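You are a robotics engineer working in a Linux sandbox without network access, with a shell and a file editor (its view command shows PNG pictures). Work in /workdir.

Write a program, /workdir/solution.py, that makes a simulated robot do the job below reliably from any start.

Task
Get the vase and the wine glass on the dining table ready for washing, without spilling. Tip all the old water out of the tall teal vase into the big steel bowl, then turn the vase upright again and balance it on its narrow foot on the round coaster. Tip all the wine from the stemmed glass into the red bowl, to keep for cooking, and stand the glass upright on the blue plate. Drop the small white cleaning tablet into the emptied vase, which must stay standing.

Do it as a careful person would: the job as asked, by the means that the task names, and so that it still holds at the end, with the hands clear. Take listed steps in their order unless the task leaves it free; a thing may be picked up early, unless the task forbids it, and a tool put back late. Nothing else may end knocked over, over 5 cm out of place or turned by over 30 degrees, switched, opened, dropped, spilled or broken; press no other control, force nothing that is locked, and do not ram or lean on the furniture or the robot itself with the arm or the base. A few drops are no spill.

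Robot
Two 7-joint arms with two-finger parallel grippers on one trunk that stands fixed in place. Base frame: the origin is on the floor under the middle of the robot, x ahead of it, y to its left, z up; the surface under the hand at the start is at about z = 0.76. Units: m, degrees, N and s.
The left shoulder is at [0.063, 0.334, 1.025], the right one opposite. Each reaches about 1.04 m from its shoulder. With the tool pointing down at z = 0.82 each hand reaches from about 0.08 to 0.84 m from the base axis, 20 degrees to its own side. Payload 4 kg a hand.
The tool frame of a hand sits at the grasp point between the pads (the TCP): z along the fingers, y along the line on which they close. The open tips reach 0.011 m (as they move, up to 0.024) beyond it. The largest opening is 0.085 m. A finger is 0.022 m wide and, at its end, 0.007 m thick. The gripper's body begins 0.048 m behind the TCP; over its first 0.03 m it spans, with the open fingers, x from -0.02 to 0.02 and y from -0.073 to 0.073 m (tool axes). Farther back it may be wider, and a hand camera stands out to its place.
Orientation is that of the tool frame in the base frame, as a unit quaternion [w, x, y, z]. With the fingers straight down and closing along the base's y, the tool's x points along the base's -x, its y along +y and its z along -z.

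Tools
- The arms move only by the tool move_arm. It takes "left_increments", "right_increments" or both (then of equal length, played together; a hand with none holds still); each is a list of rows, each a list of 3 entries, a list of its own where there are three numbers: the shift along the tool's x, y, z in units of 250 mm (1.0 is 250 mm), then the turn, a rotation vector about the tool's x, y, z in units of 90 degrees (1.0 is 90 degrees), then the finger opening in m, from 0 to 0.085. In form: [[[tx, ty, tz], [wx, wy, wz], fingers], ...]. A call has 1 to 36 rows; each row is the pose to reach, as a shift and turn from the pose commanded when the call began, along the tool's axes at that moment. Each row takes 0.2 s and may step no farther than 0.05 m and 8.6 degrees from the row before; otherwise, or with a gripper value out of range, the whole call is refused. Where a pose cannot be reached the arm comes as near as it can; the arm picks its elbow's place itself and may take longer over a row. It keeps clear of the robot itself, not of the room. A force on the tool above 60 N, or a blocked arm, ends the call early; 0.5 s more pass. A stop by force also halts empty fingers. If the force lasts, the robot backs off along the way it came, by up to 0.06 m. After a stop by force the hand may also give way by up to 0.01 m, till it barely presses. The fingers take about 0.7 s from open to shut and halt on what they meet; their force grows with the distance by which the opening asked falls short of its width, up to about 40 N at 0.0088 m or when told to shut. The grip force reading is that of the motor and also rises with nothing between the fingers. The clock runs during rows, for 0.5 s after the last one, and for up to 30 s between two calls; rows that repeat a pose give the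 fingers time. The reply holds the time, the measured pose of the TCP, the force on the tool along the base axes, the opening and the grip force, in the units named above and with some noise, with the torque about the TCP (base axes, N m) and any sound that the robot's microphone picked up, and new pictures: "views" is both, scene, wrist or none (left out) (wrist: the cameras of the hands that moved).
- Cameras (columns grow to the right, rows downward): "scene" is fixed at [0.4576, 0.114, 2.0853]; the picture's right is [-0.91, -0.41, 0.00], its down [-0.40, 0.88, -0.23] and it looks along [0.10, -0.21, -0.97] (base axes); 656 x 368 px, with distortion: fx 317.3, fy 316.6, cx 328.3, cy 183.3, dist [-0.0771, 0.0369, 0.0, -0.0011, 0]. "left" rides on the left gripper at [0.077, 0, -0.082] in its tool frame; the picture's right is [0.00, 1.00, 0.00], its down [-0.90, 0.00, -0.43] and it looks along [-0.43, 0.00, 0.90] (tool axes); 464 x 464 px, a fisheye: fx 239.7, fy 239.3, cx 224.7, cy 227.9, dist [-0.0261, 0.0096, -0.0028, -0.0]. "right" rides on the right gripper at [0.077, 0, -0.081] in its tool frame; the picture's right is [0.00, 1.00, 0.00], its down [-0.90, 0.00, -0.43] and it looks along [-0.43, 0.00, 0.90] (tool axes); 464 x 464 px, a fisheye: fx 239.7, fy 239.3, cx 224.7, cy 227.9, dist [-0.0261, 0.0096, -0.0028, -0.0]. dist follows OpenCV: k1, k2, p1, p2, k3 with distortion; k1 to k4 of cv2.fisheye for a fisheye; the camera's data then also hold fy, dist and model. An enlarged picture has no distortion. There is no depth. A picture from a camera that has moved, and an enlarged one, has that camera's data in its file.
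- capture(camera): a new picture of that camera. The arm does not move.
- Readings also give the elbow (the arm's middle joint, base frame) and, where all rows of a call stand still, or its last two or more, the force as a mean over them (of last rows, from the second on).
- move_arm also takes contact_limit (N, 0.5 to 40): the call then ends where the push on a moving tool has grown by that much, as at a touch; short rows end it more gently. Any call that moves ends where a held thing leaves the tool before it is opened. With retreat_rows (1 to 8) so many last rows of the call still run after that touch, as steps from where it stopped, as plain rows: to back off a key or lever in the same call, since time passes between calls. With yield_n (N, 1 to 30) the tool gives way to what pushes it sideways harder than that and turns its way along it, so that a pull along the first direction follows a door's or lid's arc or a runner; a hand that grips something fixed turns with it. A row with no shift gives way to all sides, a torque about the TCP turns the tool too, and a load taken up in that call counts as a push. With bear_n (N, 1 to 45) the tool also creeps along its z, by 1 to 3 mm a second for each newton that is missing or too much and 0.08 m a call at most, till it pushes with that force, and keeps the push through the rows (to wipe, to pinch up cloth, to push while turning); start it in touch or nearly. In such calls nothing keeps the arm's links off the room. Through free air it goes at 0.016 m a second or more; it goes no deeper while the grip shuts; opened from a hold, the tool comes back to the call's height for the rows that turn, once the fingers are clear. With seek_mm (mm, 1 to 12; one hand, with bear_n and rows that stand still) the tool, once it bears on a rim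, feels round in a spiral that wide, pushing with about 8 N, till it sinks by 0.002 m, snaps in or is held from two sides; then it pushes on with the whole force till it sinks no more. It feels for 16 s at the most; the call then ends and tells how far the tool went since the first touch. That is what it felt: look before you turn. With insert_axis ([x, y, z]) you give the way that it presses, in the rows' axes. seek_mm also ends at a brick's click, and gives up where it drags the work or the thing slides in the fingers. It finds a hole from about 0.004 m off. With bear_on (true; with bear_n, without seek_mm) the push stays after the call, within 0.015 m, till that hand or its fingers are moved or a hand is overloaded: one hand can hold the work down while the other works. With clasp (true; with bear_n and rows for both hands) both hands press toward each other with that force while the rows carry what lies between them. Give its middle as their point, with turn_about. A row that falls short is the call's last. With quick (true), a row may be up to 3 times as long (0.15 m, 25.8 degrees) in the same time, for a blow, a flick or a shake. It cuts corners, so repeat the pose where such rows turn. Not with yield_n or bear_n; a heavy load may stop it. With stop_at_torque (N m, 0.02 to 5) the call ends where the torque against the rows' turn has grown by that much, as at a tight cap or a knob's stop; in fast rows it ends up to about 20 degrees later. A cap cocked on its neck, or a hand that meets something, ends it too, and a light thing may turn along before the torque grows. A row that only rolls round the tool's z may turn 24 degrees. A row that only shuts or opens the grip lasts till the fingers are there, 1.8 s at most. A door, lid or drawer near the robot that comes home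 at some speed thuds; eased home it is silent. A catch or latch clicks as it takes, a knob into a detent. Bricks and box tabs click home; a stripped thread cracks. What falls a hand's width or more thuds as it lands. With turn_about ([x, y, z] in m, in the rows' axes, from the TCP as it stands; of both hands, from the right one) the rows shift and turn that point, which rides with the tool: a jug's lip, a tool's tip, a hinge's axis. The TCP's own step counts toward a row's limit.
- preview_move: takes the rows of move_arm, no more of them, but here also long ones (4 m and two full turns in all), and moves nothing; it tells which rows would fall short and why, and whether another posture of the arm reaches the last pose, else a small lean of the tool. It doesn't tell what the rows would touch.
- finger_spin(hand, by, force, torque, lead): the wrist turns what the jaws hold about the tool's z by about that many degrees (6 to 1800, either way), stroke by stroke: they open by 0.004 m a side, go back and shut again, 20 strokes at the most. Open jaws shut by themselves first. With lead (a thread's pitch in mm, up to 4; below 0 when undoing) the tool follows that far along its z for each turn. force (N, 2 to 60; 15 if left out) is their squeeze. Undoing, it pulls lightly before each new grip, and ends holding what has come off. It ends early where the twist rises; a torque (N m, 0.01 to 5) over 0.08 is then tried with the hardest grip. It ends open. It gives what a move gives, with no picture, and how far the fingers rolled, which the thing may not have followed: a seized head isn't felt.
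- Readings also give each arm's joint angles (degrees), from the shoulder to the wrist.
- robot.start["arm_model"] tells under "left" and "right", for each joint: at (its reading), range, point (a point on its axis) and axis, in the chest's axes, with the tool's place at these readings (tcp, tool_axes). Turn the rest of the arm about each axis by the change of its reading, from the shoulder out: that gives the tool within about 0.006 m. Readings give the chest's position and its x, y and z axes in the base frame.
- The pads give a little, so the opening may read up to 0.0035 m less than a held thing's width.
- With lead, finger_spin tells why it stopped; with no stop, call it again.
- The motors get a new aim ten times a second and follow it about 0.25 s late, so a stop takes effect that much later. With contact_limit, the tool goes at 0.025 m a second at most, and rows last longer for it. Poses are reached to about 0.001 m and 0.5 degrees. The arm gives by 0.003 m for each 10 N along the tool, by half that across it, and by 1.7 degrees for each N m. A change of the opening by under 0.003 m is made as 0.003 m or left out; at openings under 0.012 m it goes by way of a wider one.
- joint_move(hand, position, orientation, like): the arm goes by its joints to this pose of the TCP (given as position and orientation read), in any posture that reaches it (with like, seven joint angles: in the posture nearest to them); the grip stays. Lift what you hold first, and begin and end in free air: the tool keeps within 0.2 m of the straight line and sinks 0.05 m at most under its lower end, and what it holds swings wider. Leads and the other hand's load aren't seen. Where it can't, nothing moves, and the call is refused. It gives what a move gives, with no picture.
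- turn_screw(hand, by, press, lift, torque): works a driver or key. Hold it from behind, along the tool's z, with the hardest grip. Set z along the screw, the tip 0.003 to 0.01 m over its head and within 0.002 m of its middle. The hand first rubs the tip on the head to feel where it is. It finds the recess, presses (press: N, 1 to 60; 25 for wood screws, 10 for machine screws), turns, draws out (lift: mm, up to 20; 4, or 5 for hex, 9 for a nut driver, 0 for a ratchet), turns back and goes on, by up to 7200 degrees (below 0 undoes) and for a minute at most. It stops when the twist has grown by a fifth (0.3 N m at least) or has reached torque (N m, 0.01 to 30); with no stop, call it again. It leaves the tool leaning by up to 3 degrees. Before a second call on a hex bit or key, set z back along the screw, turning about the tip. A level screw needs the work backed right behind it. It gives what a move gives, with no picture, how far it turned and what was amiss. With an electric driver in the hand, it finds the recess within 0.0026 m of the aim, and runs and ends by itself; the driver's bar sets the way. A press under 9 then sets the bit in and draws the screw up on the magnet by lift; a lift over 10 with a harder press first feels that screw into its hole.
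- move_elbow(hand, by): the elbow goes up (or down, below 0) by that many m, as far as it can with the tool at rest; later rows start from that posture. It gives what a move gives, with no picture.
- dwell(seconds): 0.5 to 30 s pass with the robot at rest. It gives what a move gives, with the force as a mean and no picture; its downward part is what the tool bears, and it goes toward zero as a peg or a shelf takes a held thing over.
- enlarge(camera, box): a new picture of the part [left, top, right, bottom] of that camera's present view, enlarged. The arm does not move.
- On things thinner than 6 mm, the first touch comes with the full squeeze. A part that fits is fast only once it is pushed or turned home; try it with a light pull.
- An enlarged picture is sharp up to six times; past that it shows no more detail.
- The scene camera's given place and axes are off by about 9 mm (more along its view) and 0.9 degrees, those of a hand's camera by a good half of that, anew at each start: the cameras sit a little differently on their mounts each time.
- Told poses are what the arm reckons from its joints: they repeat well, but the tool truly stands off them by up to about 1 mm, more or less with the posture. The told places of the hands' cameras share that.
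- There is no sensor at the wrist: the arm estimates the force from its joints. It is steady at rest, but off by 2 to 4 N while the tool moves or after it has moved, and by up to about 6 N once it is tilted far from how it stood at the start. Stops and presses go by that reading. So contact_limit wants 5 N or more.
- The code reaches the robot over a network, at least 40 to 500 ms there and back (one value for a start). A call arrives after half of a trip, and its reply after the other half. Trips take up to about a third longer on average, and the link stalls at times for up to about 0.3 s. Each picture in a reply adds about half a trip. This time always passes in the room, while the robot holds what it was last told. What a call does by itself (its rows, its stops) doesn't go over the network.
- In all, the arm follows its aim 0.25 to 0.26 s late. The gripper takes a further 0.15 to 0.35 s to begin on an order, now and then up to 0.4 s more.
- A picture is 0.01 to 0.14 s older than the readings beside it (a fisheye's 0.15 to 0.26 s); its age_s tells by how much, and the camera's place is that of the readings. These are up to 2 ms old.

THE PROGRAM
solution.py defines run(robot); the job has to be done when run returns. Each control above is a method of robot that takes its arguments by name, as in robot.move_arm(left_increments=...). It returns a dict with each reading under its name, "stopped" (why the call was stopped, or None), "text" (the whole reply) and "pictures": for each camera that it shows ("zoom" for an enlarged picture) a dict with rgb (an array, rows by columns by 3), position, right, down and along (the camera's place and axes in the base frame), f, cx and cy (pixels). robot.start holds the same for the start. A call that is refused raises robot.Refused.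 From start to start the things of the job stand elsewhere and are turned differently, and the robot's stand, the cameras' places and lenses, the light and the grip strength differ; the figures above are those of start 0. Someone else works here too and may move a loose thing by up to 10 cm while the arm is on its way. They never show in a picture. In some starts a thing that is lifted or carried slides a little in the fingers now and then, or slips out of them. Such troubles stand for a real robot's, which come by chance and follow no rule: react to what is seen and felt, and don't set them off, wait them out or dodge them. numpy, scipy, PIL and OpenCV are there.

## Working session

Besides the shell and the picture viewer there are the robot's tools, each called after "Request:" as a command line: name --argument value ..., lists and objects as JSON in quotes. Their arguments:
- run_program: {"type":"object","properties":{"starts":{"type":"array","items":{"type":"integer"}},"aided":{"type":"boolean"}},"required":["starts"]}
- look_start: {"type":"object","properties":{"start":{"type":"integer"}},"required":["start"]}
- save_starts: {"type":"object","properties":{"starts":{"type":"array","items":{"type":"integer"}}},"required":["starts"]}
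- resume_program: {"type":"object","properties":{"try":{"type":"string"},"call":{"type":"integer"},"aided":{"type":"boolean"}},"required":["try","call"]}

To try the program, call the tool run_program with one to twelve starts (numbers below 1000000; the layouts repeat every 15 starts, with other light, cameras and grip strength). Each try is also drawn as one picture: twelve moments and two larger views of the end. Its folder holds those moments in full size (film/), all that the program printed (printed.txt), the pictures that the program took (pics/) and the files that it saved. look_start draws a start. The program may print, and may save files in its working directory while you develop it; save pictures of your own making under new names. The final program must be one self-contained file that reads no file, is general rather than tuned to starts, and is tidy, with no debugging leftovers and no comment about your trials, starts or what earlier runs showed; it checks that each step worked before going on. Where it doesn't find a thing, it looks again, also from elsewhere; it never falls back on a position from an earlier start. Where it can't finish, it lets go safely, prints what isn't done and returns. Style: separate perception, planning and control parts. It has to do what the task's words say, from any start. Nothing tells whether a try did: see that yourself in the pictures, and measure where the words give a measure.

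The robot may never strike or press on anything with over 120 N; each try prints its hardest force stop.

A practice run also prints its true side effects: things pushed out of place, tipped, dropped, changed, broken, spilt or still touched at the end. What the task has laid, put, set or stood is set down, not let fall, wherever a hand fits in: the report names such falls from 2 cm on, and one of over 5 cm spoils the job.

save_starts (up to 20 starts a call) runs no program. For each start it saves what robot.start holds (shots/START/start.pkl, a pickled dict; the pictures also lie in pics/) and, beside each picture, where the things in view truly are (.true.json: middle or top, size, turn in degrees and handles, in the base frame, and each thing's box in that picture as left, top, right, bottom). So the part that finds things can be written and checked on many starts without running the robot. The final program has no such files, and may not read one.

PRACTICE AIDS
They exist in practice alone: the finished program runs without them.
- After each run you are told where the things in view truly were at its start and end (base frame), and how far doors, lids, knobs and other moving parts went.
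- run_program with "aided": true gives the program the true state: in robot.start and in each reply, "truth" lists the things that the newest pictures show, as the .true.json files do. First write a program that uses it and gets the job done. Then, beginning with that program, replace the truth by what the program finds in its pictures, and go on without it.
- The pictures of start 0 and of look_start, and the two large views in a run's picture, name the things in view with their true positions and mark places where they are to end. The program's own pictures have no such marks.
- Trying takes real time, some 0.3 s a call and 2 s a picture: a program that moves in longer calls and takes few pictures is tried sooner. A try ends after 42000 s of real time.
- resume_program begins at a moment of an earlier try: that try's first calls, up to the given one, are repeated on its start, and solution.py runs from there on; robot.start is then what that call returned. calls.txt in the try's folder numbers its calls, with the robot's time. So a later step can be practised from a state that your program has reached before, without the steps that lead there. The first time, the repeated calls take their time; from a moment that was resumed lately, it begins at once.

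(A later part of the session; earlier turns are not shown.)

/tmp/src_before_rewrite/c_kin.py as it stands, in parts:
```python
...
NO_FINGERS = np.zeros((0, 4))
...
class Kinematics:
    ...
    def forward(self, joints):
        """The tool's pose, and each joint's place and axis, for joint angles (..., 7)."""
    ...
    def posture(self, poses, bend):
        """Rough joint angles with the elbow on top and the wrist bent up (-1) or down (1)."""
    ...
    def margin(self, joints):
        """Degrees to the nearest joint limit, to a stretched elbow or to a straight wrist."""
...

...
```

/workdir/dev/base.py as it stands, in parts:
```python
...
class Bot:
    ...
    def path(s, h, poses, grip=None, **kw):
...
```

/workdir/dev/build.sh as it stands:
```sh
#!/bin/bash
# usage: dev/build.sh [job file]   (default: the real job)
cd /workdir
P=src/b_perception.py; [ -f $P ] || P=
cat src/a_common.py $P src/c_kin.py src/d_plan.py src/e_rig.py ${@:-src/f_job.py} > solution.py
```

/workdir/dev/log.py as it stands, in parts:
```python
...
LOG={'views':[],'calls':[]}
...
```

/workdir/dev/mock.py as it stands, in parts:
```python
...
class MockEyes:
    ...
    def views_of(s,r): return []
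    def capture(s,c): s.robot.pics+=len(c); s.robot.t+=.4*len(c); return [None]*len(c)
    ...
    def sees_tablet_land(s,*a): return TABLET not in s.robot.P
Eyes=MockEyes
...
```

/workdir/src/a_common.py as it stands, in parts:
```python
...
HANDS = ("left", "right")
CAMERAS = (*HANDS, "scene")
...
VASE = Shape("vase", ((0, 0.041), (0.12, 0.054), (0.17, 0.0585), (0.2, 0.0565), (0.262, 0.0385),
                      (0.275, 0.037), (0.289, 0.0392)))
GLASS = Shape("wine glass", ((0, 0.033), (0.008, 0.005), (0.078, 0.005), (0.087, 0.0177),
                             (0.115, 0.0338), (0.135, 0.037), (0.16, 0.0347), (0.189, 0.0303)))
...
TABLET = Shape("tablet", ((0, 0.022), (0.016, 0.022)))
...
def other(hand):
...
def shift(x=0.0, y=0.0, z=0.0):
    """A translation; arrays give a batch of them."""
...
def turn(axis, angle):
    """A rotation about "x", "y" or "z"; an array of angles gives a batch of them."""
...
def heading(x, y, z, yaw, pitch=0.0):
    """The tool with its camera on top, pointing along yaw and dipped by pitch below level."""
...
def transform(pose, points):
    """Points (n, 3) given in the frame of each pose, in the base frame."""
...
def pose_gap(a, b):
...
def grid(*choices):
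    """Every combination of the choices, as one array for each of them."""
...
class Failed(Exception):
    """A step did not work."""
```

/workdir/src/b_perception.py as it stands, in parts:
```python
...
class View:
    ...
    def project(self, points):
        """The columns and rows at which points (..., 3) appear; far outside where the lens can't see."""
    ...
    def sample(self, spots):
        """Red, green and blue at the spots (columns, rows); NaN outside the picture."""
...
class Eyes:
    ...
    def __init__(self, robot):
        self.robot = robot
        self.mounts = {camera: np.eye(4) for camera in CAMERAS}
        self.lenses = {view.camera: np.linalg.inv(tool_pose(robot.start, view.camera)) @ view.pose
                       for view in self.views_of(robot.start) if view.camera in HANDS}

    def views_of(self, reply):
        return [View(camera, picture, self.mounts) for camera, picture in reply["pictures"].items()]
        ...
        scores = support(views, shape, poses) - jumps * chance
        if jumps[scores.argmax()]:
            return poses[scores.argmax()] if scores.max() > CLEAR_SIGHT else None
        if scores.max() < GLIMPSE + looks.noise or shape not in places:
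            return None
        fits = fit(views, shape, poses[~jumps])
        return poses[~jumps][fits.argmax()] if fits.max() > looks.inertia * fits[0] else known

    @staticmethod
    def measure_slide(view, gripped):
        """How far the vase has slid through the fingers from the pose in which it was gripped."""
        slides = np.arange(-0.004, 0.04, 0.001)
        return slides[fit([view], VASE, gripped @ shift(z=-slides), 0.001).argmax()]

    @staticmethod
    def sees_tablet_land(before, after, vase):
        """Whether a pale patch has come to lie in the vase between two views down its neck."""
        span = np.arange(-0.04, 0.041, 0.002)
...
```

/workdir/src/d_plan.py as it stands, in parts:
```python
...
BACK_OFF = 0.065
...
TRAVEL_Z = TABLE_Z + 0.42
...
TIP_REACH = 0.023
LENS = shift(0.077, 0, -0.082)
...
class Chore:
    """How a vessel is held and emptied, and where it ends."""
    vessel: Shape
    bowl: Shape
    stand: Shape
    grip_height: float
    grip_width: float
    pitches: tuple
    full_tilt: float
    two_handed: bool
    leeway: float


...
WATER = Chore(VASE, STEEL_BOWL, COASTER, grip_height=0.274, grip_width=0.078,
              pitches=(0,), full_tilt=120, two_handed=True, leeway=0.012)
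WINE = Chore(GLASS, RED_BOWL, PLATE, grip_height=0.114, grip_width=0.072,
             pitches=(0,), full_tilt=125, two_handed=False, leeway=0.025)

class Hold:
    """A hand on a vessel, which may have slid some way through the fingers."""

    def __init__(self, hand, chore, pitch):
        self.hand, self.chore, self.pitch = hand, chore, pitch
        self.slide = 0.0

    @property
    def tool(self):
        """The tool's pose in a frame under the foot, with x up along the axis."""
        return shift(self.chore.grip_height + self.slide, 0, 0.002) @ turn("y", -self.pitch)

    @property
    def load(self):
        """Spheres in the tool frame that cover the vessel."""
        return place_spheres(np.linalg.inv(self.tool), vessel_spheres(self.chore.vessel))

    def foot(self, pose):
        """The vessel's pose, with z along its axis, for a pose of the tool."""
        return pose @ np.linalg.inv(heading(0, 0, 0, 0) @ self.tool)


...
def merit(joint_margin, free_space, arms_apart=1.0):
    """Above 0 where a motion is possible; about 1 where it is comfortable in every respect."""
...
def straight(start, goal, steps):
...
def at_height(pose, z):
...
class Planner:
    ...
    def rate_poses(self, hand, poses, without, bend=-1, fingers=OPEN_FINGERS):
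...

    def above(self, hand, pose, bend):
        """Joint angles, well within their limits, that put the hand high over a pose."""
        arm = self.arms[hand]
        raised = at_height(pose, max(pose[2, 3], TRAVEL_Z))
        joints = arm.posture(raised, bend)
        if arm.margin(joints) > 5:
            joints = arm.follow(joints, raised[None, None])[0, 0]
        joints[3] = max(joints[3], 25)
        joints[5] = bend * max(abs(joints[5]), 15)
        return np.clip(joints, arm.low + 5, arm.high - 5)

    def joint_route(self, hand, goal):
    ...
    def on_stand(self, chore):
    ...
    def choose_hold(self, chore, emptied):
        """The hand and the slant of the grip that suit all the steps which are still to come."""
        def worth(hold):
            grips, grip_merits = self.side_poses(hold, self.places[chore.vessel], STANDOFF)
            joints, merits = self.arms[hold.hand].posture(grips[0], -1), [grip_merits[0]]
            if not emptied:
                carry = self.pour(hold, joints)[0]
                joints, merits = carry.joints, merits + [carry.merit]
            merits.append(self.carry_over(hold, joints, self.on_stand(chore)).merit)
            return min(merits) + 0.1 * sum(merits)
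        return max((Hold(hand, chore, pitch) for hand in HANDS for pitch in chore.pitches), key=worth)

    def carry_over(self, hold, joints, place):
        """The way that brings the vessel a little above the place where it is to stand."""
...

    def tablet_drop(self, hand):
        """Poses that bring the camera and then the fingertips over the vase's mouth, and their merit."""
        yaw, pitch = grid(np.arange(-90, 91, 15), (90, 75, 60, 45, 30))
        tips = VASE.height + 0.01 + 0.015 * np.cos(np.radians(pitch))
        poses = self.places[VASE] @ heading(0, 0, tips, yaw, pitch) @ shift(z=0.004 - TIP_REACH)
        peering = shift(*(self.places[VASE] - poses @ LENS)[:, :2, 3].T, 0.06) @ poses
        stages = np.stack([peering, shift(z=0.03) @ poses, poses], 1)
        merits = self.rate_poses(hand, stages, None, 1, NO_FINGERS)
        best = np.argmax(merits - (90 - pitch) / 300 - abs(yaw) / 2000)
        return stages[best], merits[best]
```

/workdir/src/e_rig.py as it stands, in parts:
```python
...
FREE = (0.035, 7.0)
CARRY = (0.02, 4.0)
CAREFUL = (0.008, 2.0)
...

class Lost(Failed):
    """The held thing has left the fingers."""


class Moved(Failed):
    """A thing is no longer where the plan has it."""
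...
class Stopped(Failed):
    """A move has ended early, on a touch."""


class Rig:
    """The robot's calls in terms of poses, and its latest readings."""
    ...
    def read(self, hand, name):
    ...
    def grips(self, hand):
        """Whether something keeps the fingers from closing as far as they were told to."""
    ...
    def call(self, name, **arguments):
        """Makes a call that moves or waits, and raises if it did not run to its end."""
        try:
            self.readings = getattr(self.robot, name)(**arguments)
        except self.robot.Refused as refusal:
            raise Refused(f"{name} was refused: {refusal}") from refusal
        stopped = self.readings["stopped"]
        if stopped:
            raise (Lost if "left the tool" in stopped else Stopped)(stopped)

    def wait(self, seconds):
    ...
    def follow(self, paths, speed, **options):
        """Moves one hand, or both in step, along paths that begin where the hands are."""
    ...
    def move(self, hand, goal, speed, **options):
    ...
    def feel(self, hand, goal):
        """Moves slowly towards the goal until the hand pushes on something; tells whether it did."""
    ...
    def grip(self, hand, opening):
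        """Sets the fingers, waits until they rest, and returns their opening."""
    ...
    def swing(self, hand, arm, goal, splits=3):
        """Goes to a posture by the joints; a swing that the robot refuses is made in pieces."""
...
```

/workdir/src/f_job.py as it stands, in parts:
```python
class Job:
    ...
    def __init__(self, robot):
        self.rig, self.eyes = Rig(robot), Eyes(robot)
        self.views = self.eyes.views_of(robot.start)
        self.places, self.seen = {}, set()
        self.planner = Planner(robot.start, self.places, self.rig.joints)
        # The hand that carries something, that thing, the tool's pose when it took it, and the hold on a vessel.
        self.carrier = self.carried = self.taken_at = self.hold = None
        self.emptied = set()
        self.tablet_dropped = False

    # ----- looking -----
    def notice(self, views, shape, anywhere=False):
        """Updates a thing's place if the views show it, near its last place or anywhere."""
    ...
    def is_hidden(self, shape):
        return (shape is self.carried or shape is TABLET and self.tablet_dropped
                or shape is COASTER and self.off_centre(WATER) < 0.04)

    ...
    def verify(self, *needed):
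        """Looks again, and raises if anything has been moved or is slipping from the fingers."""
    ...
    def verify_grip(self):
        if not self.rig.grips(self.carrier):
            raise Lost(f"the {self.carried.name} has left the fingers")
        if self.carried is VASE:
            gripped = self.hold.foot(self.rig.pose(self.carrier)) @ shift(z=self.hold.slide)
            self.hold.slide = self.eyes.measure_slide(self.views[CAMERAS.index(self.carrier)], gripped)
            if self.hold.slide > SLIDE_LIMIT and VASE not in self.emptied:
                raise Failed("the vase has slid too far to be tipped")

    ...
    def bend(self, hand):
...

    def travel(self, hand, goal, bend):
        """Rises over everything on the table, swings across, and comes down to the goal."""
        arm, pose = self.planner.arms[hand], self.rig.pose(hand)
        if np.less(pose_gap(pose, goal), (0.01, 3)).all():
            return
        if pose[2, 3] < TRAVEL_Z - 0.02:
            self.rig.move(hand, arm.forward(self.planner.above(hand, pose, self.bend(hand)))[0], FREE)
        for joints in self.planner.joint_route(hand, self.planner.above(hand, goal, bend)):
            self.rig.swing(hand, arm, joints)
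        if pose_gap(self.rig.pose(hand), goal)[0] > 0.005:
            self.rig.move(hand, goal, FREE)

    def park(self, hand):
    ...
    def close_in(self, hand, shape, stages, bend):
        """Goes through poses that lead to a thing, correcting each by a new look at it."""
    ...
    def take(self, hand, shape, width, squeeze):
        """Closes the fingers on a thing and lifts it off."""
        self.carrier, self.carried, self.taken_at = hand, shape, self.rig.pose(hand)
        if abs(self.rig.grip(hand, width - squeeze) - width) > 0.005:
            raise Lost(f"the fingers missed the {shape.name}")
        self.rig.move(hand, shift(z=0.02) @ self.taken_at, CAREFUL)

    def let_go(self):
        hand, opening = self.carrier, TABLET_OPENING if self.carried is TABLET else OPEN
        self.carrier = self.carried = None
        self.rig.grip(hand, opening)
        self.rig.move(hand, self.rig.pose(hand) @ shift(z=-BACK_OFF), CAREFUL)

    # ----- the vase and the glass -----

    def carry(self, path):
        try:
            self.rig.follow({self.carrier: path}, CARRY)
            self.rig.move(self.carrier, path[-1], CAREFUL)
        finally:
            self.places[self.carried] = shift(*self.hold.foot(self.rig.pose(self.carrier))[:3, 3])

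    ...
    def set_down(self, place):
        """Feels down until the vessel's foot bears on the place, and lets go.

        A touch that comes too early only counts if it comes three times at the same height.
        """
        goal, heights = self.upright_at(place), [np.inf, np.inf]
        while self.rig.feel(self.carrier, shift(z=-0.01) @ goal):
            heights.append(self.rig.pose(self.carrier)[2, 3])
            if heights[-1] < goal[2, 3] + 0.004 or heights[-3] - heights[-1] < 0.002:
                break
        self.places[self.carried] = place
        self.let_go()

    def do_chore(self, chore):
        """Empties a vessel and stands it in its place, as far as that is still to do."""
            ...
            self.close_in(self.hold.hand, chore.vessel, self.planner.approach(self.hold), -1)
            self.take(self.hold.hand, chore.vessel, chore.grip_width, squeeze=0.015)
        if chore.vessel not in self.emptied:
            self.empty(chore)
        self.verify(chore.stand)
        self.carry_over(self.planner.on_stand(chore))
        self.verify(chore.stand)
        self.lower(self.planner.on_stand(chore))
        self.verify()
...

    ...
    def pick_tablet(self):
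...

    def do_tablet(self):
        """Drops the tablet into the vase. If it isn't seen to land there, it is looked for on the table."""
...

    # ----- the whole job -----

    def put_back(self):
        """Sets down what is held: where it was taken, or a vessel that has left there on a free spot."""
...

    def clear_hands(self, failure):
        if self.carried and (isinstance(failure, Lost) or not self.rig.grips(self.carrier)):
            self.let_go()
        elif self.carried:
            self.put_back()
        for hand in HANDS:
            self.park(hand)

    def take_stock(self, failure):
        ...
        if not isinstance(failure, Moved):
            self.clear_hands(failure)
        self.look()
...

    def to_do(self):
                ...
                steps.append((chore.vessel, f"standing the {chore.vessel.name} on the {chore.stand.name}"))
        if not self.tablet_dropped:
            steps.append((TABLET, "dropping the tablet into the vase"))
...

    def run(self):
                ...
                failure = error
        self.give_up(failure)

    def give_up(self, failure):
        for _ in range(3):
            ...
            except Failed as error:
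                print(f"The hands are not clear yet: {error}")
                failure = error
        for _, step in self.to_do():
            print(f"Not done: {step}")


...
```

```bash
cd /workdir && cat dev/log.py dev/notruth.py dev/mk.sh dev/tr.sh dev/hand.sh dev/errs.sh dev/land.py
```

```text
# ---- development only: logging, and the truth in place of perception when USE_TRUTH ----
import pickle, traceback
NAMES={'tall vase':VASE,'steel mixing bowl':STEEL_BOWL,'coaster':COASTER,'wine glass':GLASS,'popcorn bowl':RED_BOWL,'waffle plate':PLATE,'dishwasher tablet':TABLET}
LOG={'views':[],'calls':[]}
def run(robot):
    np.set_printoptions(precision=3,suppress=True,linewidth=200)
    state={'truth':{},'job':None}; trace=open('trace.txt','w')
    def say(*a): print(*a,file=trace); trace.flush()
    def absorb(reply):
        for t in reply.get('truth') or []:
            if t['name'] in NAMES:
                sh=NAMES[t['name']]; old=state['truth'].get(sh.name); state['truth'][sh.name]=t; j=state['job']
                held=j and (j.carried is sh or (sh is TABLET and j.emptied=={VASE,GLASS}))
                if old and not held and np.linalg.norm(np.subtract(old['centre'],t['centre']))>.006:
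                    m=f"TRUTH MOVED {sh.name} {old['centre']} -> {t['centre']} tilt {t['tilt']} at {j.rig.readings['time']}"; print(m); say(m)
    views_of=Eyes.views_of
    def logged_views(self,reply):
        absorb(reply); vs=views_of(self,reply); j=state['job']; r=j.rig.readings if j else robot.start
        if not hasattr(self,'lenses'): return vs
        for v in vs:
            v.index=len(LOG['views']); LOG['views'].append(dict(camera=v.camera,picture=v.picture,truth=dict(state['truth']),readings={k:x for k,x in r.items() if k not in('pictures','text','truth')}))
        return vs
    Eyes.views_of=logged_views
    real={n:getattr(Eyes,n,None) for n in ('find','measure_slide','sees_tablet_land','calibrate')}
    def true_pose(shape):
        t=state['truth'].get(shape.name)
        return t and shift(*t['centre'][:2],t['foot_top_z'][0])@turn('z',t['yaw'] if shape is TABLET else 0)
    def find(self,shape,views,places,*a,**k):
        tp=true_pose(shape); before={s.name:p for s,p in places.items()}
        r=tp if USE_TRUTH else real['find'](self,shape,views,places,*a,**k)
        LOG['calls'].append(('find',shape.name,[v.index for v in views],before,r))
        say('   find',shape.name,[v.index for v in views],None if r is None else r[:3,3],'' if r is None or tp is None else f'err {((r-tp)[:3,3]*1000).round(1)}')
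        return r
    def measure_slide(self,view,gripped):
        r=real['measure_slide'](view,gripped); t=state['truth'].get('vase')
        LOG['calls'].append(('slide','vase',[view.index],gripped,r))
        say('   slide',view.index,round(r,3),'' if not t else f"true {.145-(np.linalg.inv(gripped)@[*t['centre'],1])[2]:.3f}")
        return r
    def sees_tablet_land(self,before,after,vase):
        r=real['sees_tablet_land'](before,after,vase); LOG['calls'].append(('land','vase',[before.index,after.index],vase,r)); print('tablet seen to land',r)
        return r
    def calibrate(self,views):
        LOG['calls'].append(('calibrate',None,[v.index for v in views],None,None))
        if not USE_TRUTH: real['calibrate'](self,views); say('mounts',self.mounts)
    Eyes.find,Eyes.measure_slide,Eyes.sees_tablet_land,Eyes.calibrate=find,measure_slide,sees_tablet_land,calibrate
    capture=Eyes.capture
    def zooming(self,cameras):
        vs=capture(self,cameras); j=state['job']
        if len(cameras)==1 and j.carried is TABLET:
            c,r=(int(x[0]) for x in vs[0].project(transform(j.places[VASE],[(0,0,.016)])))
            z=robot.enlarge(camera=cameras[0],box=[c-32,r-32,c+32,r+32])['pictures']['zoom']['rgb']; cv2.imwrite('bottom.png',np.asarray(z,np.uint8)[...,::-1])
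        return vs
    Eyes.capture=zooming
    call=Rig.call
    def logged_call(self,name,**k):
        try: call(self,name,**k)
        except Failed as e: say('  !!',name,e); raise
        finally:
            absorb(self.readings); j=state['job']
            where='>'.join(f.name for f in traceback.extract_stack() if f.name in vars(Job) and f.name not in('run','attempt'))
            hs=[h for h in HANDS if k.get('hand')==h or h+'_increments' in k]
            m=f"{self.readings['time']:.1f} {where} {name} "+' '.join(f"{h} {self.pose(h)[:3,3]} J{self.joints(h).round().astype(int)} op {self.read(h,'opening')} {self.read(h,'grasp_force')} F{self.read(h,'force')}" for h in hs)
            if j.carried:
                T=self.pose(j.carrier); t=state['truth'].get(j.carried.name); m+=f' twist {self.twist(j.carrier):.2f}'
                if t: m+=f" | tilt {t['tilt']} in hand {np.round(T[:3,:3].T@(t['centre']-T[:3,3])*1000)}"
            say(m)
    Rig.call=logged_call
    try:
        state['job']=job=Job(robot); job.run()
    finally:
        LOG['start']={k:v for k,v in robot.start.items() if k!='pictures'}
        for v in LOG['views']:
            v['picture']=dict(v['picture']); v['picture']['rgb']=cv2.imencode('.png',np.asarray(v['picture']['rgb'],np.uint8))[1]
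        pickle.dump(LOG,open('log.pkl','wb'))
USE_TRUTH=False
#!/bin/bash
export OMP_NUM_THREADS=1 OPENBLAS_NUM_THREADS=1; cd /workdir; m=$(( ($1+$2)/2 ))
(python3 dev/mock.py $1 $m $3 > /tmp/a.txt 2>&1 & python3 dev/mock.py $m $2 $3 > /tmp/b.txt 2>&1; wait); cat /tmp/a.txt /tmp/b.txt | grep -v 'job is done' | sed "s/'tablet off 0.00.'//" | cut -c1-${W:-420}
#!/bin/bash
# dev/tr.sh run t0 t1 : compact trace
grep -v '^   ' /workdir/runs/*$1/trace.txt | awk -v a=${2:-0} -v b=${3:-9999} '{ if ($1+0>0) t=$1+0; if (t>=a && t<=b) print }' | sed -E 's/do_chore>//; s/move_arm//; s/^([0-9.]+) [a-z_>]*>([a-z_]+) /\1 \2 /; s/J\[[^]]*\]//g; s/; the commanded.*//; s/  */ /g; s/\. / /g' | cut -c1-${W:-200}
#!/bin/bash
# dev/hand.sh run : changes of the in-hand pose
/workdir/dev/tr.sh $1 | grep -E 'in hand|!!|TRUTH' | grep -v refused | sed -E 's/^([0-9]+)[.0-9]* ([a-z_]+) .*(op 0\.0[2-8][0-9]* [0-9]+).*\| /\1 \2 \3 /; s/^([0-9]+)[.0-9]* ([a-z_]+) .*\| /\1 \2 /; s/in hand //; s/-0([ .])/0\1/g; s/\[ /[/' | awk '{k=$(NF-2) $(NF-1) $NF; if (k!=p || $2=="lower") print; p=k}' | cut -c1-90
#!/bin/bash
# dev/errs.sh run : per thing, the sequence of distinct errors (mm)
for t in "steel bowl" "red bowl" "blue plate" coaster vase "wine glass" tablet; do echo -n "${t:0:6}: "; grep "find $t " /workdir/runs/*$1/trace.txt | grep err | sed -E 's/.*find [a-z ]+ \[([0-9]+).*err \[ *([-0-9.]+) +([-0-9.]+).*/\1 \2 \3/' | awk '{k=sprintf("%.0f,%.0f",$2,$3); if (k!=p) printf "%s:(%s) ",$1,k; p=k} END {print ""}' | sed 's/-0,/0,/g; s/,-0)/,0)/g'; done
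exec(open('/workdir/dev/overlay.py').read())
ims=[];lab=[]
for run in sys.argv[1:]:
    vs,calls,eyes=load(run)
    for kind,name,idx,vase,res in calls:
        if kind!='land': continue
        span = np.arange(-0.04, 0.041, 0.002)
        bottom = transform(vase, np.transpose(grid(span, span, TABLET.height))).reshape(len(span), -1, 3)
        first, second = (np.log(vs[i].sample(vs[i].project(bottom))[0] + 20) for i in idx)
        change = ndimage.median_filter(second - first, 7)
        ims+=[vs[i].colours(bottom) for i in idx]+[128+100*change]; lab+=[run[4:],'after',f'{change.max()-np.median(change):.2f} {change.min()-np.median(change):.2f}']
sheet('/tmp/land.png',ims,9,120,lab); print(lab[2::3])
```

```bash
cd /workdir && cat dev/mock.py; nproc; free -g
```

```text
"""Kinematic mock: python3 dev/mock.py first last [mode]; mode 0 = real layouts, 1 = things jittered, 2 = + moved on the way"""
exec(open('/workdir/dev/load.py').read())
exec(compile(open('/workdir/src/f_job.py').read(),'/workdir/src/f_job.py','exec'))
import traceback
def free(P,sh,xy,gap=.02):
    if not(.35<xy[0]<.92 and -.62<xy[1]<.42): return False
    return all(np.linalg.norm(P[o][:2,3]-xy)>o.widest+sh.widest+gap for o in P if o is not sh)
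class Mock:
    class Refused(Exception): pass
    def __init__(s,seed,mode):
        th,st=layout(seed%20,globals()); s.rng=np.random.default_rng(seed)
        s.P={k:shift(*v,TABLE_Z) for k,v in th.items()}; s.P[TABLET]=s.P[TABLET]@turn('z',s.rng.uniform(0,180))
        if mode:
            for sh in s.P: s.jitter(sh,.05)
        s.move_at=s.rng.uniform(10,200,3) if mode>1 else []
        s.arms={h:Kinematics(st,h) for h in HANDS}; s.q={h:np.array(st[h+'_joint angles'],float) for h in HANDS}
        s.op={h:OPEN for h in HANDS}; s.held={}; s.t=0; s.worst={}; s.notes=[]; s.pics=0; s.calls=0; s.twist=0; s.falls={}
        s.start=dict(st); s.start.update(s.reply()); s.start['pictures']={}
    def jitter(s,sh,r):
        for _ in range(50):
            a=s.rng.uniform(0,7); d=s.rng.uniform(r/2,r)*np.array([np.cos(a),np.sin(a)])
            if free(s.P,sh,s.P[sh][:2,3]+d): s.P[sh]=shift(*d)@s.P[sh]; return True
    def reply(s):
        r={'stopped':None,'time':s.t}; s.calls+=1
        for h in HANDS:
            T=s.arms[h].forward(s.q[h])[0]
            r.update({h+'_position':T[:3,3],h+'_orientation':np.roll(Rotation.from_matrix(T[:3,:3]).as_quat(),1),h+'_joint angles':s.q[h],h+'_opening':s.op[h],h+'_grasp_force':20. if h in s.held else 0,h+'_force':np.array([0,0,-9. if h in s.held and s.held[h][0] is VASE else 0]),h+'_wrist_torque':np.zeros(3)})
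            if h in s.held and s.held[h][0] is VASE:
                l=np.linalg.inv(s.P[VASE])@s.arms[other(h)].forward(s.q[other(h)])[0]
                r[h+'_wrist_torque']=T[:3,2]*max(0,VASE.radius(l[2,3])+.011-np.hypot(*l[:2,3]))*70
        return r
    def where(s): return '>'.join(f.name for f in traceback.extract_stack() if f.name in vars(Job) and f.name not in('run','attempt','do_chore'))
    def note(s,key,v,w):
        if v<s.worst.get(key,(9,))[0]: s.worst[key]=(round(float(v),3),w,round(s.t))
    def step(s,w):
        sp={}
        for h in HANDS:
            T=s.arms[h].forward(s.q[h])[0]; o=s.op[h]/2
            tip=.011+.013*(1-(s.op[h]/OPEN)**2)
            fing=np.array([(x,sg*(o+y),z,r) for sg in(1,-1) for x in(-.007,.007) for y,z,r in((.004,tip-.004,.004),(.005,tip-.02,.005),(.012,tip-.045,.01))])
            sp[h]=s.arms[h].spheres(s.q[h],fing)
            if h in s.held: s.P[s.held[h][0]]=T@s.held[h][1]
            s.note('ceil',CEILING_Z+.04-(sp[h][:,2]+sp[h][:,3]).max(),w)
            s.note('room',clearance(sp[h][:-12],np.array(SURROUNDINGS[:2]+[(1.08,0,.11,1.04)]+SURROUNDINGS[3:])),w)
        s.note('arms',separation(sp['left'],sp['right']),w)
        held={v[0]:h for h,v in s.held.items()}
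        def dist(sh,pts):
            l=transform(np.linalg.inv(s.P[sh]),pts[:,:3]); hh=np.linspace(0,sh.height,30); r=np.hypot(l[:,0],l[:,1])
            d=np.hypot(np.maximum(r[:,None]-sh.radius(hh),0),l[:,2:3]-hh).min(1); return (d-pts[:,3]).min()
        for sh in s.P:
            for h in HANDS:
                if held.get(sh)==h: continue
                target=('close_in' in w or 'let_go' in w or 'empty' in w or 'pick' in w or w=='take' or 'tablet' in w) and sh in(VASE,GLASS,TABLET)
                if not ((sh is VASE and ('lay_fingers' in w or 'tip_out' in w or w.endswith('empty'))and sh in held) or (sh in(VASE,GLASS) and ('let_go' in w or 'take' in w or 'close_in' in w) and np.linalg.norm(s.arms[h].forward(s.q[h])[0][:2,3]-s.P[sh][:2,3])<.03)): s.note('thing',dist(sh,sp[h][:-12] if target else sp[h]),w+' '+h+' '+sh.name)
            for v in held:
                if v is not sh and v is not TABLET and not(('set_down' in w or 'lower' in w) and sh in(COASTER,PLATE)):
                    s.note('load',dist(sh,place_spheres(s.P[v]@heading(0,0,0,0),vessel_spheres(v))),w+' '+v.name+' '+sh.name)
        for ch in (WATER,WINE):
            T=s.P[ch.vessel]; tilt=np.degrees(np.arccos(np.clip(T[2,2],-1,1)))
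            if 65<tilt:
                dn=np.array([0,0,-1.])+T[:3,2]*T[2,2]; lip=(T@shift(z=ch.vessel.height))[:3,3]+dn/np.linalg.norm(dn)*ch.vessel.rim
                s.falls.setdefault(ch.vessel.name,[]).append((tilt,lip[2]-TABLE_Z-ch.bowl.height,np.linalg.norm(lip[:2]-s.P[ch.bowl][:2,3])))
        for i,t in enumerate(s.move_at):
            if s.t>t:
                s.move_at[i]=1e9; sh=THINGS[s.rng.integers(7)]
                if sh not in held and free(s.P,sh,s.P[sh][:2,3],0) and 'tip_out' not in w:
                    old=s.P[sh]; s.jitter(sh,.1)
                    if min(dist(sh,sp[h]) for h in HANDS)<.05: s.P[sh]=old
                    else: s.notes.append(f'moved {sh.name} in {w}')
    def move_arm(s,left_increments=None,right_increments=None,contact_limit=None,**k):
        rows={h:r for h,r in zip(HANDS,(left_increments,right_increments)) if r}; w=s.where()
        T0={h:s.arms[h].forward(s.q[h])[0] for h in rows}; n=len(next(iter(rows.values()))); assert 1<=n<=36
        G={}
        for h,r in rows.items():
            G[h]=[T0[h]]
            for t,v,f in r:
                D=shift(*np.array(t)*.25); D[:3,:3]=Rotation.from_rotvec(np.array(v)*90,degrees=True).as_matrix(); G[h].append(T0[h]@D)
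                d,a=pose_gap(G[h][-2],G[h][-1]); assert d<=.05 and a<=8.6 and 0<=f<=OPEN,(d,a,f,w)
        stop=None
        for i in range(n):
            dt=.2; short=False
            for h in rows:
                A=s.arms[h]; q=A.follow(s.q[h],G[h][i+1][None,None],6)[0,0]
                if (np.minimum(q-A.low,A.high-q)+ELBOW_RELIEF).min()<0 or pose_gap(A.forward(q)[0],G[h][i+1])[0]>.003:
                    s.notes.append(f'SHORT {h} {w} {q.round()}'); short=True
                else: s.q[h]=q
                if contact_limit: dt=max(dt,pose_gap(G[h][i],G[h][i+1])[0]/.025)
                f=rows[h][i][2]; T=G[h][i+1]
                if h not in s.held:
                    s.op[h]=f
                    for sh,hh,wd in ((VASE,.274,.078),(GLASS,.114,.072),(TABLET,.026,.026)):
                        if sh in s.P and np.linalg.norm((s.P[sh]@shift(z=hh)-T)[:3,3])<.022 and sh not in [v[0] for v in s.held.values()]:
                            if sh is TABLET and abs(T[:3,1]@s.P[sh][:3,0])>.7: wd=.036
                            if f<wd: s.held[h]=(sh,np.linalg.inv(T)@s.P[sh],wd); s.op[h]=wd
                elif f>s.held[h][2]:
                    sh=s.held.pop(h)[0]; s.op[h]=f
                    if sh is TABLET: s.notes.append(f'tablet off {np.linalg.norm((s.P[sh]-s.P[VASE])[:2,3]):.3f}'); del s.P[sh]
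            s.t+=dt; s.step(w)
            for h in rows:
                if contact_limit and h in s.held and s.held[h][0] is not TABLET:
                    T=s.P[s.held[h][0]]; fl=max([0]+[o.floor for o in (COASTER,PLATE) if np.linalg.norm((s.P[o]-T)[:2,3])<.05])
                    if T[2,3]<TABLE_Z+fl: stop='force'
            if short or stop: break
        s.t+=.9; r=s.reply(); r['stopped']=stop; return r
    def joint_move(s,hand,position,orientation,like):
        A=s.arms[hand]; tr=np.linspace(s.q[hand],like,15); p=A.forward(tr)[0][:,:3,3]; w=s.where()
        line=np.linspace(p[0],p[-1],50)
        if np.linalg.norm(p[:,None]-line,axis=-1).min(1).max()>.2 or p[:,2].min()<min(p[0,2],p[-1,2])-.05: raise s.Refused('no way')
        assert (np.minimum(tr[-1]-A.low,A.high-tr[-1])+ELBOW_RELIEF).min()>=0,(tr[-1],w)
        for q in tr: s.q[hand]=q; s.t+=(1.5+abs(tr[-1]-tr[0]).max()/22)/15; s.step(w)
        return s.reply()
    def dwell(s,seconds): s.t+=seconds+.3; return s.reply()
class MockEyes:
    def __init__(s,robot): s.robot=robot
    def views_of(s,r): return []
    def capture(s,c): s.robot.pics+=len(c); s.robot.t+=.4*len(c); return [None]*len(c)
    def calibrate(s,v): pass
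    def find(s,shape,views,places,*a,**k):
        T=s.robot.P.get(shape)
        return T if T is None or shape is TABLET else shift(*T[:3,3])
    def measure_slide(s,*a): return 0.
    def sees_tablet_land(s,*a): return TABLET not in s.robot.P
Eyes=MockEyes
if __name__=='__main__':
    mode=int(sys.argv[3]) if len(sys.argv)>3 else 0
    for seed in range(int(sys.argv[1]),int(sys.argv[2])):
        m=Mock(seed,mode); t0=time.time()
        try: run(m)
        except Exception: traceback.print_exc()
        fl={k:np.array(v) for k,v in m.falls.items()}
        print(seed,f't {m.t:.0f} calls {m.calls} pics {m.pics} cpu {time.time()-t0:.0f}',*[f"{k[:4]} tilt {v[:,0].max():.0f} h {v[:,1].max():.2f}/{v[v[:,0]>80,1].max():.2f}/{v[v[:,0]>95,1].max():.2f} off {v[:,2].max():.3f}" for k,v in fl.items()],{k:v for k,v in m.worst.items() if v[0]<.012},m.notes,flush=True)
2
               total        used        free      shared  buff/cache   available
Mem:               3           0           3           0           0           3
Swap:              0           0           0
```

```bash
cd /workdir && cp -r src /tmp/src_before_ctx && python3 - <<'EOF'
import re
def sub(path, old, new, count=1):
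    s=open(path).read()
    assert s.count(old)==count,(path,old,s.count(old))
    open(path,'w').write(s.replace(old,new))

# ---- planning
P='src/d_plan.py'
sub(P,'''    grip_width: float
    pitches: tuple
''','''    grip_width: float
    squeeze: float
''')
sub(P,'''              pitches=(0,), full_tilt=120''','''              squeeze=0.015, full_tilt=120''')
sub(P,'''             pitches=(0,), full_tilt=125''','''             squeeze=0.072, full_tilt=125''')
sub(P,'''    """A hand on a vessel, which may have slid some way through the fingers."""

    def __init__(self, hand, chore, pitch):
        self.hand, self.chore, self.pitch = hand, chore, pitch
''','''    """A level hand on a vessel, which may have slid some way through the fingers."""

    def __init__(self, hand, chore):
        self.hand, self.chore = hand, chore
''')
sub(P,''' @ turn("y", -self.pitch)''','')
sub(P,'''        """The hand and the slant of the grip that suit all the steps which are still to come."""''',
      '''        """The hold with the hand that best suits all the steps which are still to come."""''')
sub(P,'''Hold(hand, chore, pitch) for hand in HANDS for pitch in chore.pitches''','''Hold(hand, chore) for hand in HANDS''')
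sub(P,'''    def above(self, hand, pose, bend):
        """Joint angles, well within their limits, that put the hand high over a pose."""
        arm = self.arms[hand]
        raised = at_height(pose, max(pose[2, 3], TRAVEL_Z))
        joints = arm.posture(raised, bend)
        if arm.margin(joints) > 5:
            joints = arm.follow(joints, raised[None, None])[0, 0]
        joints[3] = max(joints[3], 25)
        joints[5] = bend * max(abs(joints[5]), 15)
        return np.clip(joints, arm.low + 5, arm.high - 5)
''','''    def joints_for(self, hand, pose, bend):
        """Joint angles, well within their limits, that put the hand at a pose or near it."""
        arm = self.arms[hand]
        joints = arm.posture(pose, bend)
        if arm.margin(joints) > 5:
            joints = arm.follow(joints, pose[None, None])[0, 0]
        joints[3] = max(joints[3], 25)
        joints[5] = bend * max(abs(joints[5]), 15)
        return np.clip(joints, arm.low + 5, arm.high - 5)

    def above(self, hand, pose, bend):
        return self.joints_for(hand, at_height(pose, max(pose[2, 3], TRAVEL_Z)), bend)

    def can_go_straight(self, hand, goal):
        arm, joints = self.arms[hand], self.joints(hand)
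        return arm.margin(arm.follow(joints, straight(arm.forward(joints)[0], goal, 9)[None, 1:])).min() > 0
''')
s=open(P).read()
i=s.index('    def tablet_drop(self, hand):')
s=s[:i]+'''    def tablet_drop(self, hand):
        """Poses that bring the fingertips down to the vase's mouth, and their merit."""
        yaw, pitch = grid(np.arange(-90, 91, 15), (90, 75, 60, 45, 30))
        tips = VASE.height + 0.01 + 0.015 * np.cos(np.radians(pitch))
        poses = self.places[VASE] @ heading(0, 0, tips, yaw, pitch) @ shift(z=0.004 - TIP_REACH)
        stages = shift(z=np.array([0.06, 0.03, 0])) @ poses[:, None]
        merits = self.rate_poses(hand, stages, None, 1, NO_FINGERS)
        best = np.argmax(merits - (90 - pitch) / 300 - abs(yaw) / 2000)
        return stages[best], merits[best]

    def peering(self):
        """A hand, and the pose in which its camera is right above the vase's neck."""
        yaw, pitch, height = grid(np.arange(-90, 91, 15), (90, 80, 70), (0.18, 0.15))
        poses = self.places[VASE] @ heading(0, 0, VASE.height + height, yaw, pitch) @ np.linalg.inv(LENS)
        merits = np.array([self.rate_poses(hand, poses[:, None], None, 1) for hand in HANDS])
        side, best = np.unravel_index(np.argmax(merits - (90 - pitch) / 300 - abs(yaw) / 2000), merits.shape)
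        return HANDS[side], poses[best]
'''
open(P,'w').write(s)

# ---- rig
R='src/e_rig.py'
sub(R,'''class Lost(Failed):
    """The held thing has left the fingers."""


''','')
sub(R,'''    """A move has ended early, on a touch."""''','''    """A move has ended early, on a touch or a slip."""''')
sub(R,'''        stopped = self.readings["stopped"]
        if stopped:
            raise (Lost if "left the tool" in stopped else Stopped)(stopped)
''','''        if self.readings["stopped"]:
            raise Stopped(self.readings["stopped"])
''')

# ---- perception
B='src/b_perception.py'
s=open(B).read()
i=s.index('    @staticmethod\n    def sees_tablet_land')
s=s[:i]+'''    def sees_tablet_in(self, view, vase):
        """Whether a view down the vase's neck shows a pale patch that the first such view did not."""
        span = np.arange(-0.04, 0.041, 0.002)
        bottom = transform(vase, np.transpose(grid(span, span, TABLET.height))).reshape(len(span), -1, 3)
        self.vase_bottoms.append(np.log(view.sample(view.project(bottom))[0] + 20))
        change = ndimage.median_filter(self.vase_bottoms[-1] - self.vase_bottoms[0], 7)
        return change.max() - np.median(change) > 0.2
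'''
open(B,'w').write(s)
sub(B,'''                       for view in self.views_of(robot.start) if view.camera in HANDS}
''','''                       for view in self.views_of(robot.start) if view.camera in HANDS}
        self.vase_bottoms = []
''')

# ---- job
J='src/f_job.py'
sub(J,'''        # The hand that carries something, that thing, the tool's pose when it took it, and the hold on a vessel.
        self.carrier = self.carried = self.taken_at = self.hold = None
        self.emptied = set()
        self.tablet_dropped = False
''','''        # The hand that carries something, that thing, and the tool's pose and opening when it took it.
        self.carrier = self.carried = self.taken_at = self.taken_width = None
        self.hold = None
        self.emptied = set()
        self.tablet_in_vase = False
''')
sub(J,'''shape is TABLET and self.tablet_dropped''','''shape is TABLET and self.tablet_in_vase''')
sub(J,'''raise Lost(f"the {self.carried.name} has left''','''raise Failed(f"the {self.carried.name} has left''')
sub(J,'''    def travel(self, hand, goal, bend):''','''    def reach(self, hand, goal):
        """Goes straight to a pose near by, or by the joints if that would run into their limits."""
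        if self.planner.can_go_straight(hand, goal):
            self.rig.move(hand, goal, FREE)
        else:
            self.rig.swing(hand, self.planner.arms[hand], self.planner.joints_for(hand, goal, self.bend(hand)))

    def travel(self, hand, goal, bend):''')
sub(J,'''            self.rig.move(hand, arm.forward(self.planner.above(hand, pose, self.bend(hand)))[0], FREE)''',
      '''            self.reach(hand, arm.forward(self.planner.above(hand, pose, self.bend(hand)))[0])''')
sub(J,'''> 0.005:
            self.rig.move(hand, goal, FREE)''','''> 0.005:
            self.reach(hand, goal)''')
sub(J,'''        if abs(self.rig.grip(hand, width - squeeze) - width) > 0.005:
            raise Lost(f"the fingers missed the {shape.name}")
''','''        self.taken_width = self.rig.grip(hand, width - squeeze)
        if abs(self.taken_width - width) > 0.006:
            raise Failed(f"the fingers missed the {shape.name}")
''')
sub(J,'''        self.rig.grip(hand, opening)
        self.rig.move(hand, self.rig.pose(hand) @ shift(z=-BACK_OFF), CAREFUL)
''','''        self.rig.grip(hand, opening)
        if self.rig.pose(hand)[2, 3] < TRAVEL_Z - 0.02:
            self.rig.move(hand, self.rig.pose(hand) @ shift(z=-BACK_OFF), CAREFUL)
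''')
sub(J,'''    def carry(self, path):
        try:
            self.rig.follow({self.carrier: path}, CARRY)
            self.rig.move(self.carrier, path[-1], CAREFUL)
''','''    def reseat(self):
        """Lets a glass that has ridden up between the pads sink back onto them."""
        if self.carried is GLASS and self.rig.read(self.carrier, "opening") < self.taken_width - 0.005:
            self.rig.grip(self.carrier, self.taken_width - 0.001)
            self.rig.grip(self.carrier, 0)

    def carry(self, path):
        try:
            self.reseat()
            self.rig.follow({self.carrier: path}, CARRY)
            self.rig.move(self.carrier, path[-1], CAREFUL)
            self.reseat()
''')
sub(J,'''        while self.rig.feel(self.carrier, shift(z=-0.01) @ goal):''','''        while self.rig.grips(self.carrier) and self.rig.feel(self.carrier, shift(z=-0.012) @ goal):''')
sub(J,'''chore.grip_width, squeeze=0.015)''','''chore.grip_width, chore.squeeze)''')
sub(J,'''        self.verify(chore.stand)
        self.carry_over(self.planner.on_stand(chore))
        self.verify(chore.stand)
''','''        if pose_gap(self.hold.foot(self.rig.pose(self.carrier)), self.planner.on_stand(chore))[0] > 0.05:
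            self.verify(chore.stand)
            self.carry_over(self.planner.on_stand(chore))
            self.verify(chore.stand)
''')
s=open(J).read()
i=s.index('    def do_tablet(self):'); j=s.index('    # ----- the whole job -----')
s=s[:i]+'''    def peer_into_vase(self):
        hand, pose = self.planner.peering()
        self.park(other(hand))
        self.travel(hand, pose, 1)
        self.tablet_in_vase = self.eyes.sees_tablet_in(*self.eyes.capture([hand]), self.places[VASE])

    def do_tablet(self):
        """Drops the tablet into the vase. If it doesn't show in there, it is looked for on the table."""
        if not self.carried:
            if TABLET not in self.seen or not self.eyes.vase_bottoms:
                self.peer_into_vase()
            if self.tablet_in_vase:
                return
            self.pick_tablet()
        self.close_in(self.carrier, VASE, self.planner.tablet_drop(self.carrier)[0], 1)
        self.verify_grip()
        self.let_go()
        self.peer_into_vase()
        if not self.tablet_in_vase:
            self.clear_hands()
            self.tablet_in_vase = not self.notice(self.eyes.capture(CAMERAS), TABLET, anywhere=True)

'''+s[j:]
open(J,'w').write(s)
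sub(J,'''    def clear_hands(self, failure):
        if self.carried and (isinstance(failure, Lost) or not self.rig.grips(self.carrier)):
            self.let_go()
        elif self.carried:
            self.put_back()
''','''    def clear_hands(self):
        if self.carried:
            self.rig.wait(1)
            if self.rig.grips(self.carrier):
                self.put_back()
            else:
                self.let_go()
''')
sub(J,'''self.clear_hands(failure)''','''self.clear_hands()''',2)
sub(J,'''        if not self.tablet_dropped:''','''        if not self.tablet_in_vase:''')
sub(J,'''        self.give_up(failure)

    def give_up(self, failure):''','''        self.give_up()

    def give_up(self):''')
sub(J,'''                print(f"The hands are not clear yet: {error}")
                failure = error
''','''                print(f"The hands are not clear yet: {error}")
''')

# ---- dev
sub('dev/mock.py','def sees_tablet_land(s,*a): return TABLET not in s.robot.P','def sees_tablet_in(s,*a): s.vase_bottoms.append(0); return TABLET not in s.robot.P')
sub('dev/mock.py','def __init__(s,robot): s.robot=robot','def __init__(s,robot): s.robot=robot; s.vase_bottoms=[]')
L='dev/log.py'
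sub(L,'''    def sees_tablet_land(self,before,after,vase):
        r=real['sees_tablet_land'](before,after,vase); LOG['calls'].append(('land','vase',[before.index,after.index],vase,r)); print('tablet seen to land',r)
''','''    def sees_tablet_in(self,view,vase):
        r=real['sees_tablet_in'](self,view,vase); first=state.setdefault('first',view.index)
        if first!=view.index:
            LOG['calls'].append(('land','vase',[first,view.index],vase,r)); c=ndimage.median_filter(self.vase_bottoms[-1]-self.vase_bottoms[0],7); print('tablet seen to land',r,round(float(c.max()-np.median(c)),2))
''')
s=open(L).read().replace('sees_tablet_land','sees_tablet_in')
i=s.index('    capture=Eyes.capture'); j=s.index('    call=Rig.call')
open(L,'w').write(s[:i]+s[j:])
EOF
grep -n "pitch\|Lost\|tablet_dropped" src/f_job.py src/e_rig.py; time dev/mk.sh 0 20 0
```

```text
0 t 384 calls 101 pics 97 cpu 8 vase tilt 120 h 0.11/0.09/0.08 off 0.052 wine tilt 125 h 0.11/0.09/0.07 off 0.021 {} []
1 t 352 calls 97 pics 97 cpu 8 vase tilt 120 h 0.10/0.09/0.08 off 0.052 wine tilt 125 h 0.11/0.09/0.07 off 0.021 {} []
2 t 379 calls 100 pics 97 cpu 8 vase tilt 120 h 0.10/0.09/0.08 off 0.053 wine tilt 125 h 0.11/0.09/0.07 off 0.021 {} []
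3 t 350 calls 97 pics 97 cpu 8 vase tilt 120 h 0.10/0.09/0.08 off 0.053 wine tilt 125 h 0.11/0.09/0.07 off 0.021 {} []
4 t 386 calls 100 pics 97 cpu 8 vase tilt 120 h 0.10/0.09/0.08 off 0.052 wine tilt 125 h 0.11/0.09/0.07 off 0.021 {} []
5 t 369 calls 99 pics 97 cpu 8 vase tilt 120 h 0.10/0.09/0.08 off 0.073 wine tilt 125 h 0.11/0.09/0.07 off 0.021 {} []
6 t 418 calls 105 pics 97 cpu 8 vase tilt 120 h 0.10/0.09/0.08 off 0.073 wine tilt 125 h 0.11/0.09/0.07 off 0.021 {} []
7 t 371 calls 99 pics 97 cpu 8 vase tilt 120 h 0.10/0.09/0.08 off 0.073 wine tilt 125 h 0.11/0.09/0.07 off 0.021 {} []
8 t 369 calls 97 pics 97 cpu 8 vase tilt 120 h 0.10/0.09/0.08 off 0.052 wine tilt 125 h 0.11/0.09/0.07 off 0.021 {} []
9 t 361 calls 96 pics 91 cpu 8 vase tilt 120 h 0.10/0.09/0.08 off 0.052 wine tilt 125 h 0.11/0.09/0.07 off 0.021 {} []
10 t 379 calls 99 pics 97 cpu 9 vase tilt 120 h 0.12/0.12/0.11 off 0.071 wine tilt 125 h 0.11/0.09/0.07 off 0.021 {} []
11 t 412 calls 104 pics 97 cpu 8 vase tilt 120 h 0.10/0.09/0.08 off 0.073 wine tilt 125 h 0.11/0.09/0.07 off 0.021 {} []
12 t 373 calls 99 pics 97 cpu 8 vase tilt 120 h 0.20/0.15/0.09 off 0.052 wine tilt 125 h 0.12/0.09/0.07 off 0.021 {} []
13 t 380 calls 99 pics 97 cpu 8 vase tilt 120 h 0.09/0.09/0.08 off 0.071 wine tilt 125 h 0.11/0.09/0.07 off 0.021 {} []
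14 t 366 calls 98 pics 97 cpu 8 vase tilt 120 h 0.10/0.09/0.08 off 0.073 wine tilt 125 h 0.11/0.09/0.07 off 0.021 {} []
15 t 387 calls 101 pics 97 cpu 8 vase tilt 120 h 0.11/0.09/0.08 off 0.052 wine tilt 125 h 0.11/0.09/0.07 off 0.021 {} []
16 t 352 calls 97 pics 97 cpu 8 vase tilt 120 h 0.10/0.09/0.08 off 0.052 wine tilt 125 h 0.11/0.09/0.07 off 0.021 {} []
17 t 378 calls 100 pics 97 cpu 8 vase tilt 120 h 0.10/0.09/0.08 off 0.053 wine tilt 125 h 0.11/0.09/0.07 off 0.021 {} []
18 t 352 calls 97 pics 97 cpu 8 vase tilt 120 h 0.10/0.09/0.08 off 0.053 wine tilt 125 h 0.11/0.09/0.07 off 0.021 {} []
19 t 386 calls 100 pics 97 cpu 8 vase tilt 120 h 0.10/0.09/0.08 off 0.052 wine tilt 125 h 0.11/0.09/0.07 off 0.021 {} []
real	1m21.842s
user	2m33.602s
sys	0m7.705s
```

```bash
cd /workdir && python3 - <<'EOF'
p='src/f_job.py'; s=open(p).read()
old='''            self.rig.grip(self.carrier, self.taken_width - 0.001)
            self.rig.grip(self.carrier, 0)
'''
new='''            try:
                self.rig.grip(self.carrier, self.taken_width - 0.001)
            finally:
                self.rig.grip(self.carrier, 0)
'''
assert old in s; open(p,'w').write(s.replace(old,new))
EOF
dev/build.sh src/f_job.py dev/log.py dev/notruth.py && python3 -c "import ast;ast.parse(open('solution.py').read())" && (OMP_NUM_THREADS=1 OPENBLAS_NUM_THREADS=1 nohup python3 dev/mock.py 100 200 2 > /tmp/m2.txt 2>&1 &)
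```

```text
(no output)
```

Request:
run_program --starts '[9,11,20]' --aided true

```text
start 9: the program ran to its end; ended at 381 s after 182 calls; force stops 0; side effects: none; picture: runs/025_start9/film.png
truly, at the start (base frame, m): tall vase middle [0.682, 0.224, 0.905], turned 26.0 degrees; steel mixing bowl middle [0.737, -0.073, 0.822], turned 89.0 degrees; coaster middle [0.399, -0.022, 0.763], turned 16.0 degrees; wine glass middle [0.481, -0.225, 0.855], turned 47.0 degrees; popcorn bowl middle [0.738, -0.34, 0.806], turned -5.0 degrees; waffle plate middle [0.401, -0.471, 0.773], turned -7.0 degrees; dishwasher tablet middle [0.452, 0.256, 0.768], turned 47.0 degrees
truly, at the end (base frame, m): tall vase middle [0.4, -0.014, 0.912], turned 81.0 degrees; steel mixing bowl middle [0.737, -0.073, 0.822], turned 89.0 degrees; coaster middle [0.399, -0.022, 0.763], turned 16.0 degrees; wine glass middle [0.399, -0.469, 0.86], turned 16.0 degrees; popcorn bowl middle [0.738, -0.34, 0.806], turned -5.0 degrees; waffle plate middle [0.401, -0.471, 0.773], turned -7.0 degrees
tablet seen to land True 0.76
The job is done.

start 11: the program ran to its end; ended at 405 s after 216 calls; force stops 0; side effects: none; picture: runs/025_start11/film.png
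truly, at the start (base frame, m): tall vase middle [0.451, 0.038, 0.905], turned 125.0 degrees; steel mixing bowl middle [0.797, -0.027, 0.822], turned 86.0 degrees; coaster middle [0.672, -0.252, 0.763], turned 100.0 degrees; wine glass middle [0.467, -0.264, 0.855], turned 168.0 degrees; popcorn bowl middle [0.725, -0.495, 0.806], turned 94.0 degrees; waffle plate middle [0.432, -0.516, 0.773], turned -104.0 degrees; dishwasher tablet middle [0.817, 0.236, 0.768], turned 177.0 degrees
truly, at the end (base frame, m): tall vase middle [0.677, -0.261, 0.912], turned 95.0 degrees; steel mixing bowl middle [0.797, -0.027, 0.822], turned 86.0 degrees; coaster middle [0.672, -0.252, 0.763], turned 100.0 degrees; wine glass middle [0.433, -0.516, 0.86], turned 127.0 degrees; popcorn bowl middle [0.725, -0.495, 0.806], turned 94.0 degrees; waffle plate middle [0.432, -0.516, 0.773], turned -104.0 degrees
TRUTH MOVED vase [0.673, -0.256, 0.914] -> [0.677, -0.261, 0.912] tilt 0 at 165.6
tablet seen to land True 0.54
The job is done.

start 20: the program ran to its end; ended at 339 s after 197 calls; force stops 0; side effects: none; picture: runs/025_start20/film.png
truly, at the start (base frame, m): tall vase middle [0.657, 0.128, 0.905], turned -87.0 degrees; steel mixing bowl middle [0.733, -0.167, 0.822], turned 88.0 degrees; coaster middle [0.497, -0.189, 0.763], turned -9.0 degrees; wine glass middle [0.402, -0.309, 0.855], turned 78.0 degrees; popcorn bowl middle [0.691, -0.55, 0.806], turned -26.0 degrees; waffle plate middle [0.409, -0.486, 0.773], turned -171.0 degrees; dishwasher tablet middle [0.526, 0.097, 0.768], turned 61.0 degrees
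truly, at the end (base frame, m): tall vase middle [0.498, -0.189, 0.912], turned -88.0 degrees; steel mixing bowl middle [0.733, -0.167, 0.822], turned 88.0 degrees; coaster middle [0.497, -0.189, 0.763], turned -9.0 degrees; wine glass middle [0.412, -0.483, 0.86], turned 45.0 degrees; popcorn bowl middle [0.691, -0.55, 0.806], turned -26.0 degrees; waffle plate middle [0.409, -0.486, 0.773], turned -171.0 degrees
tablet seen to land True 0.89
The job is done.
```

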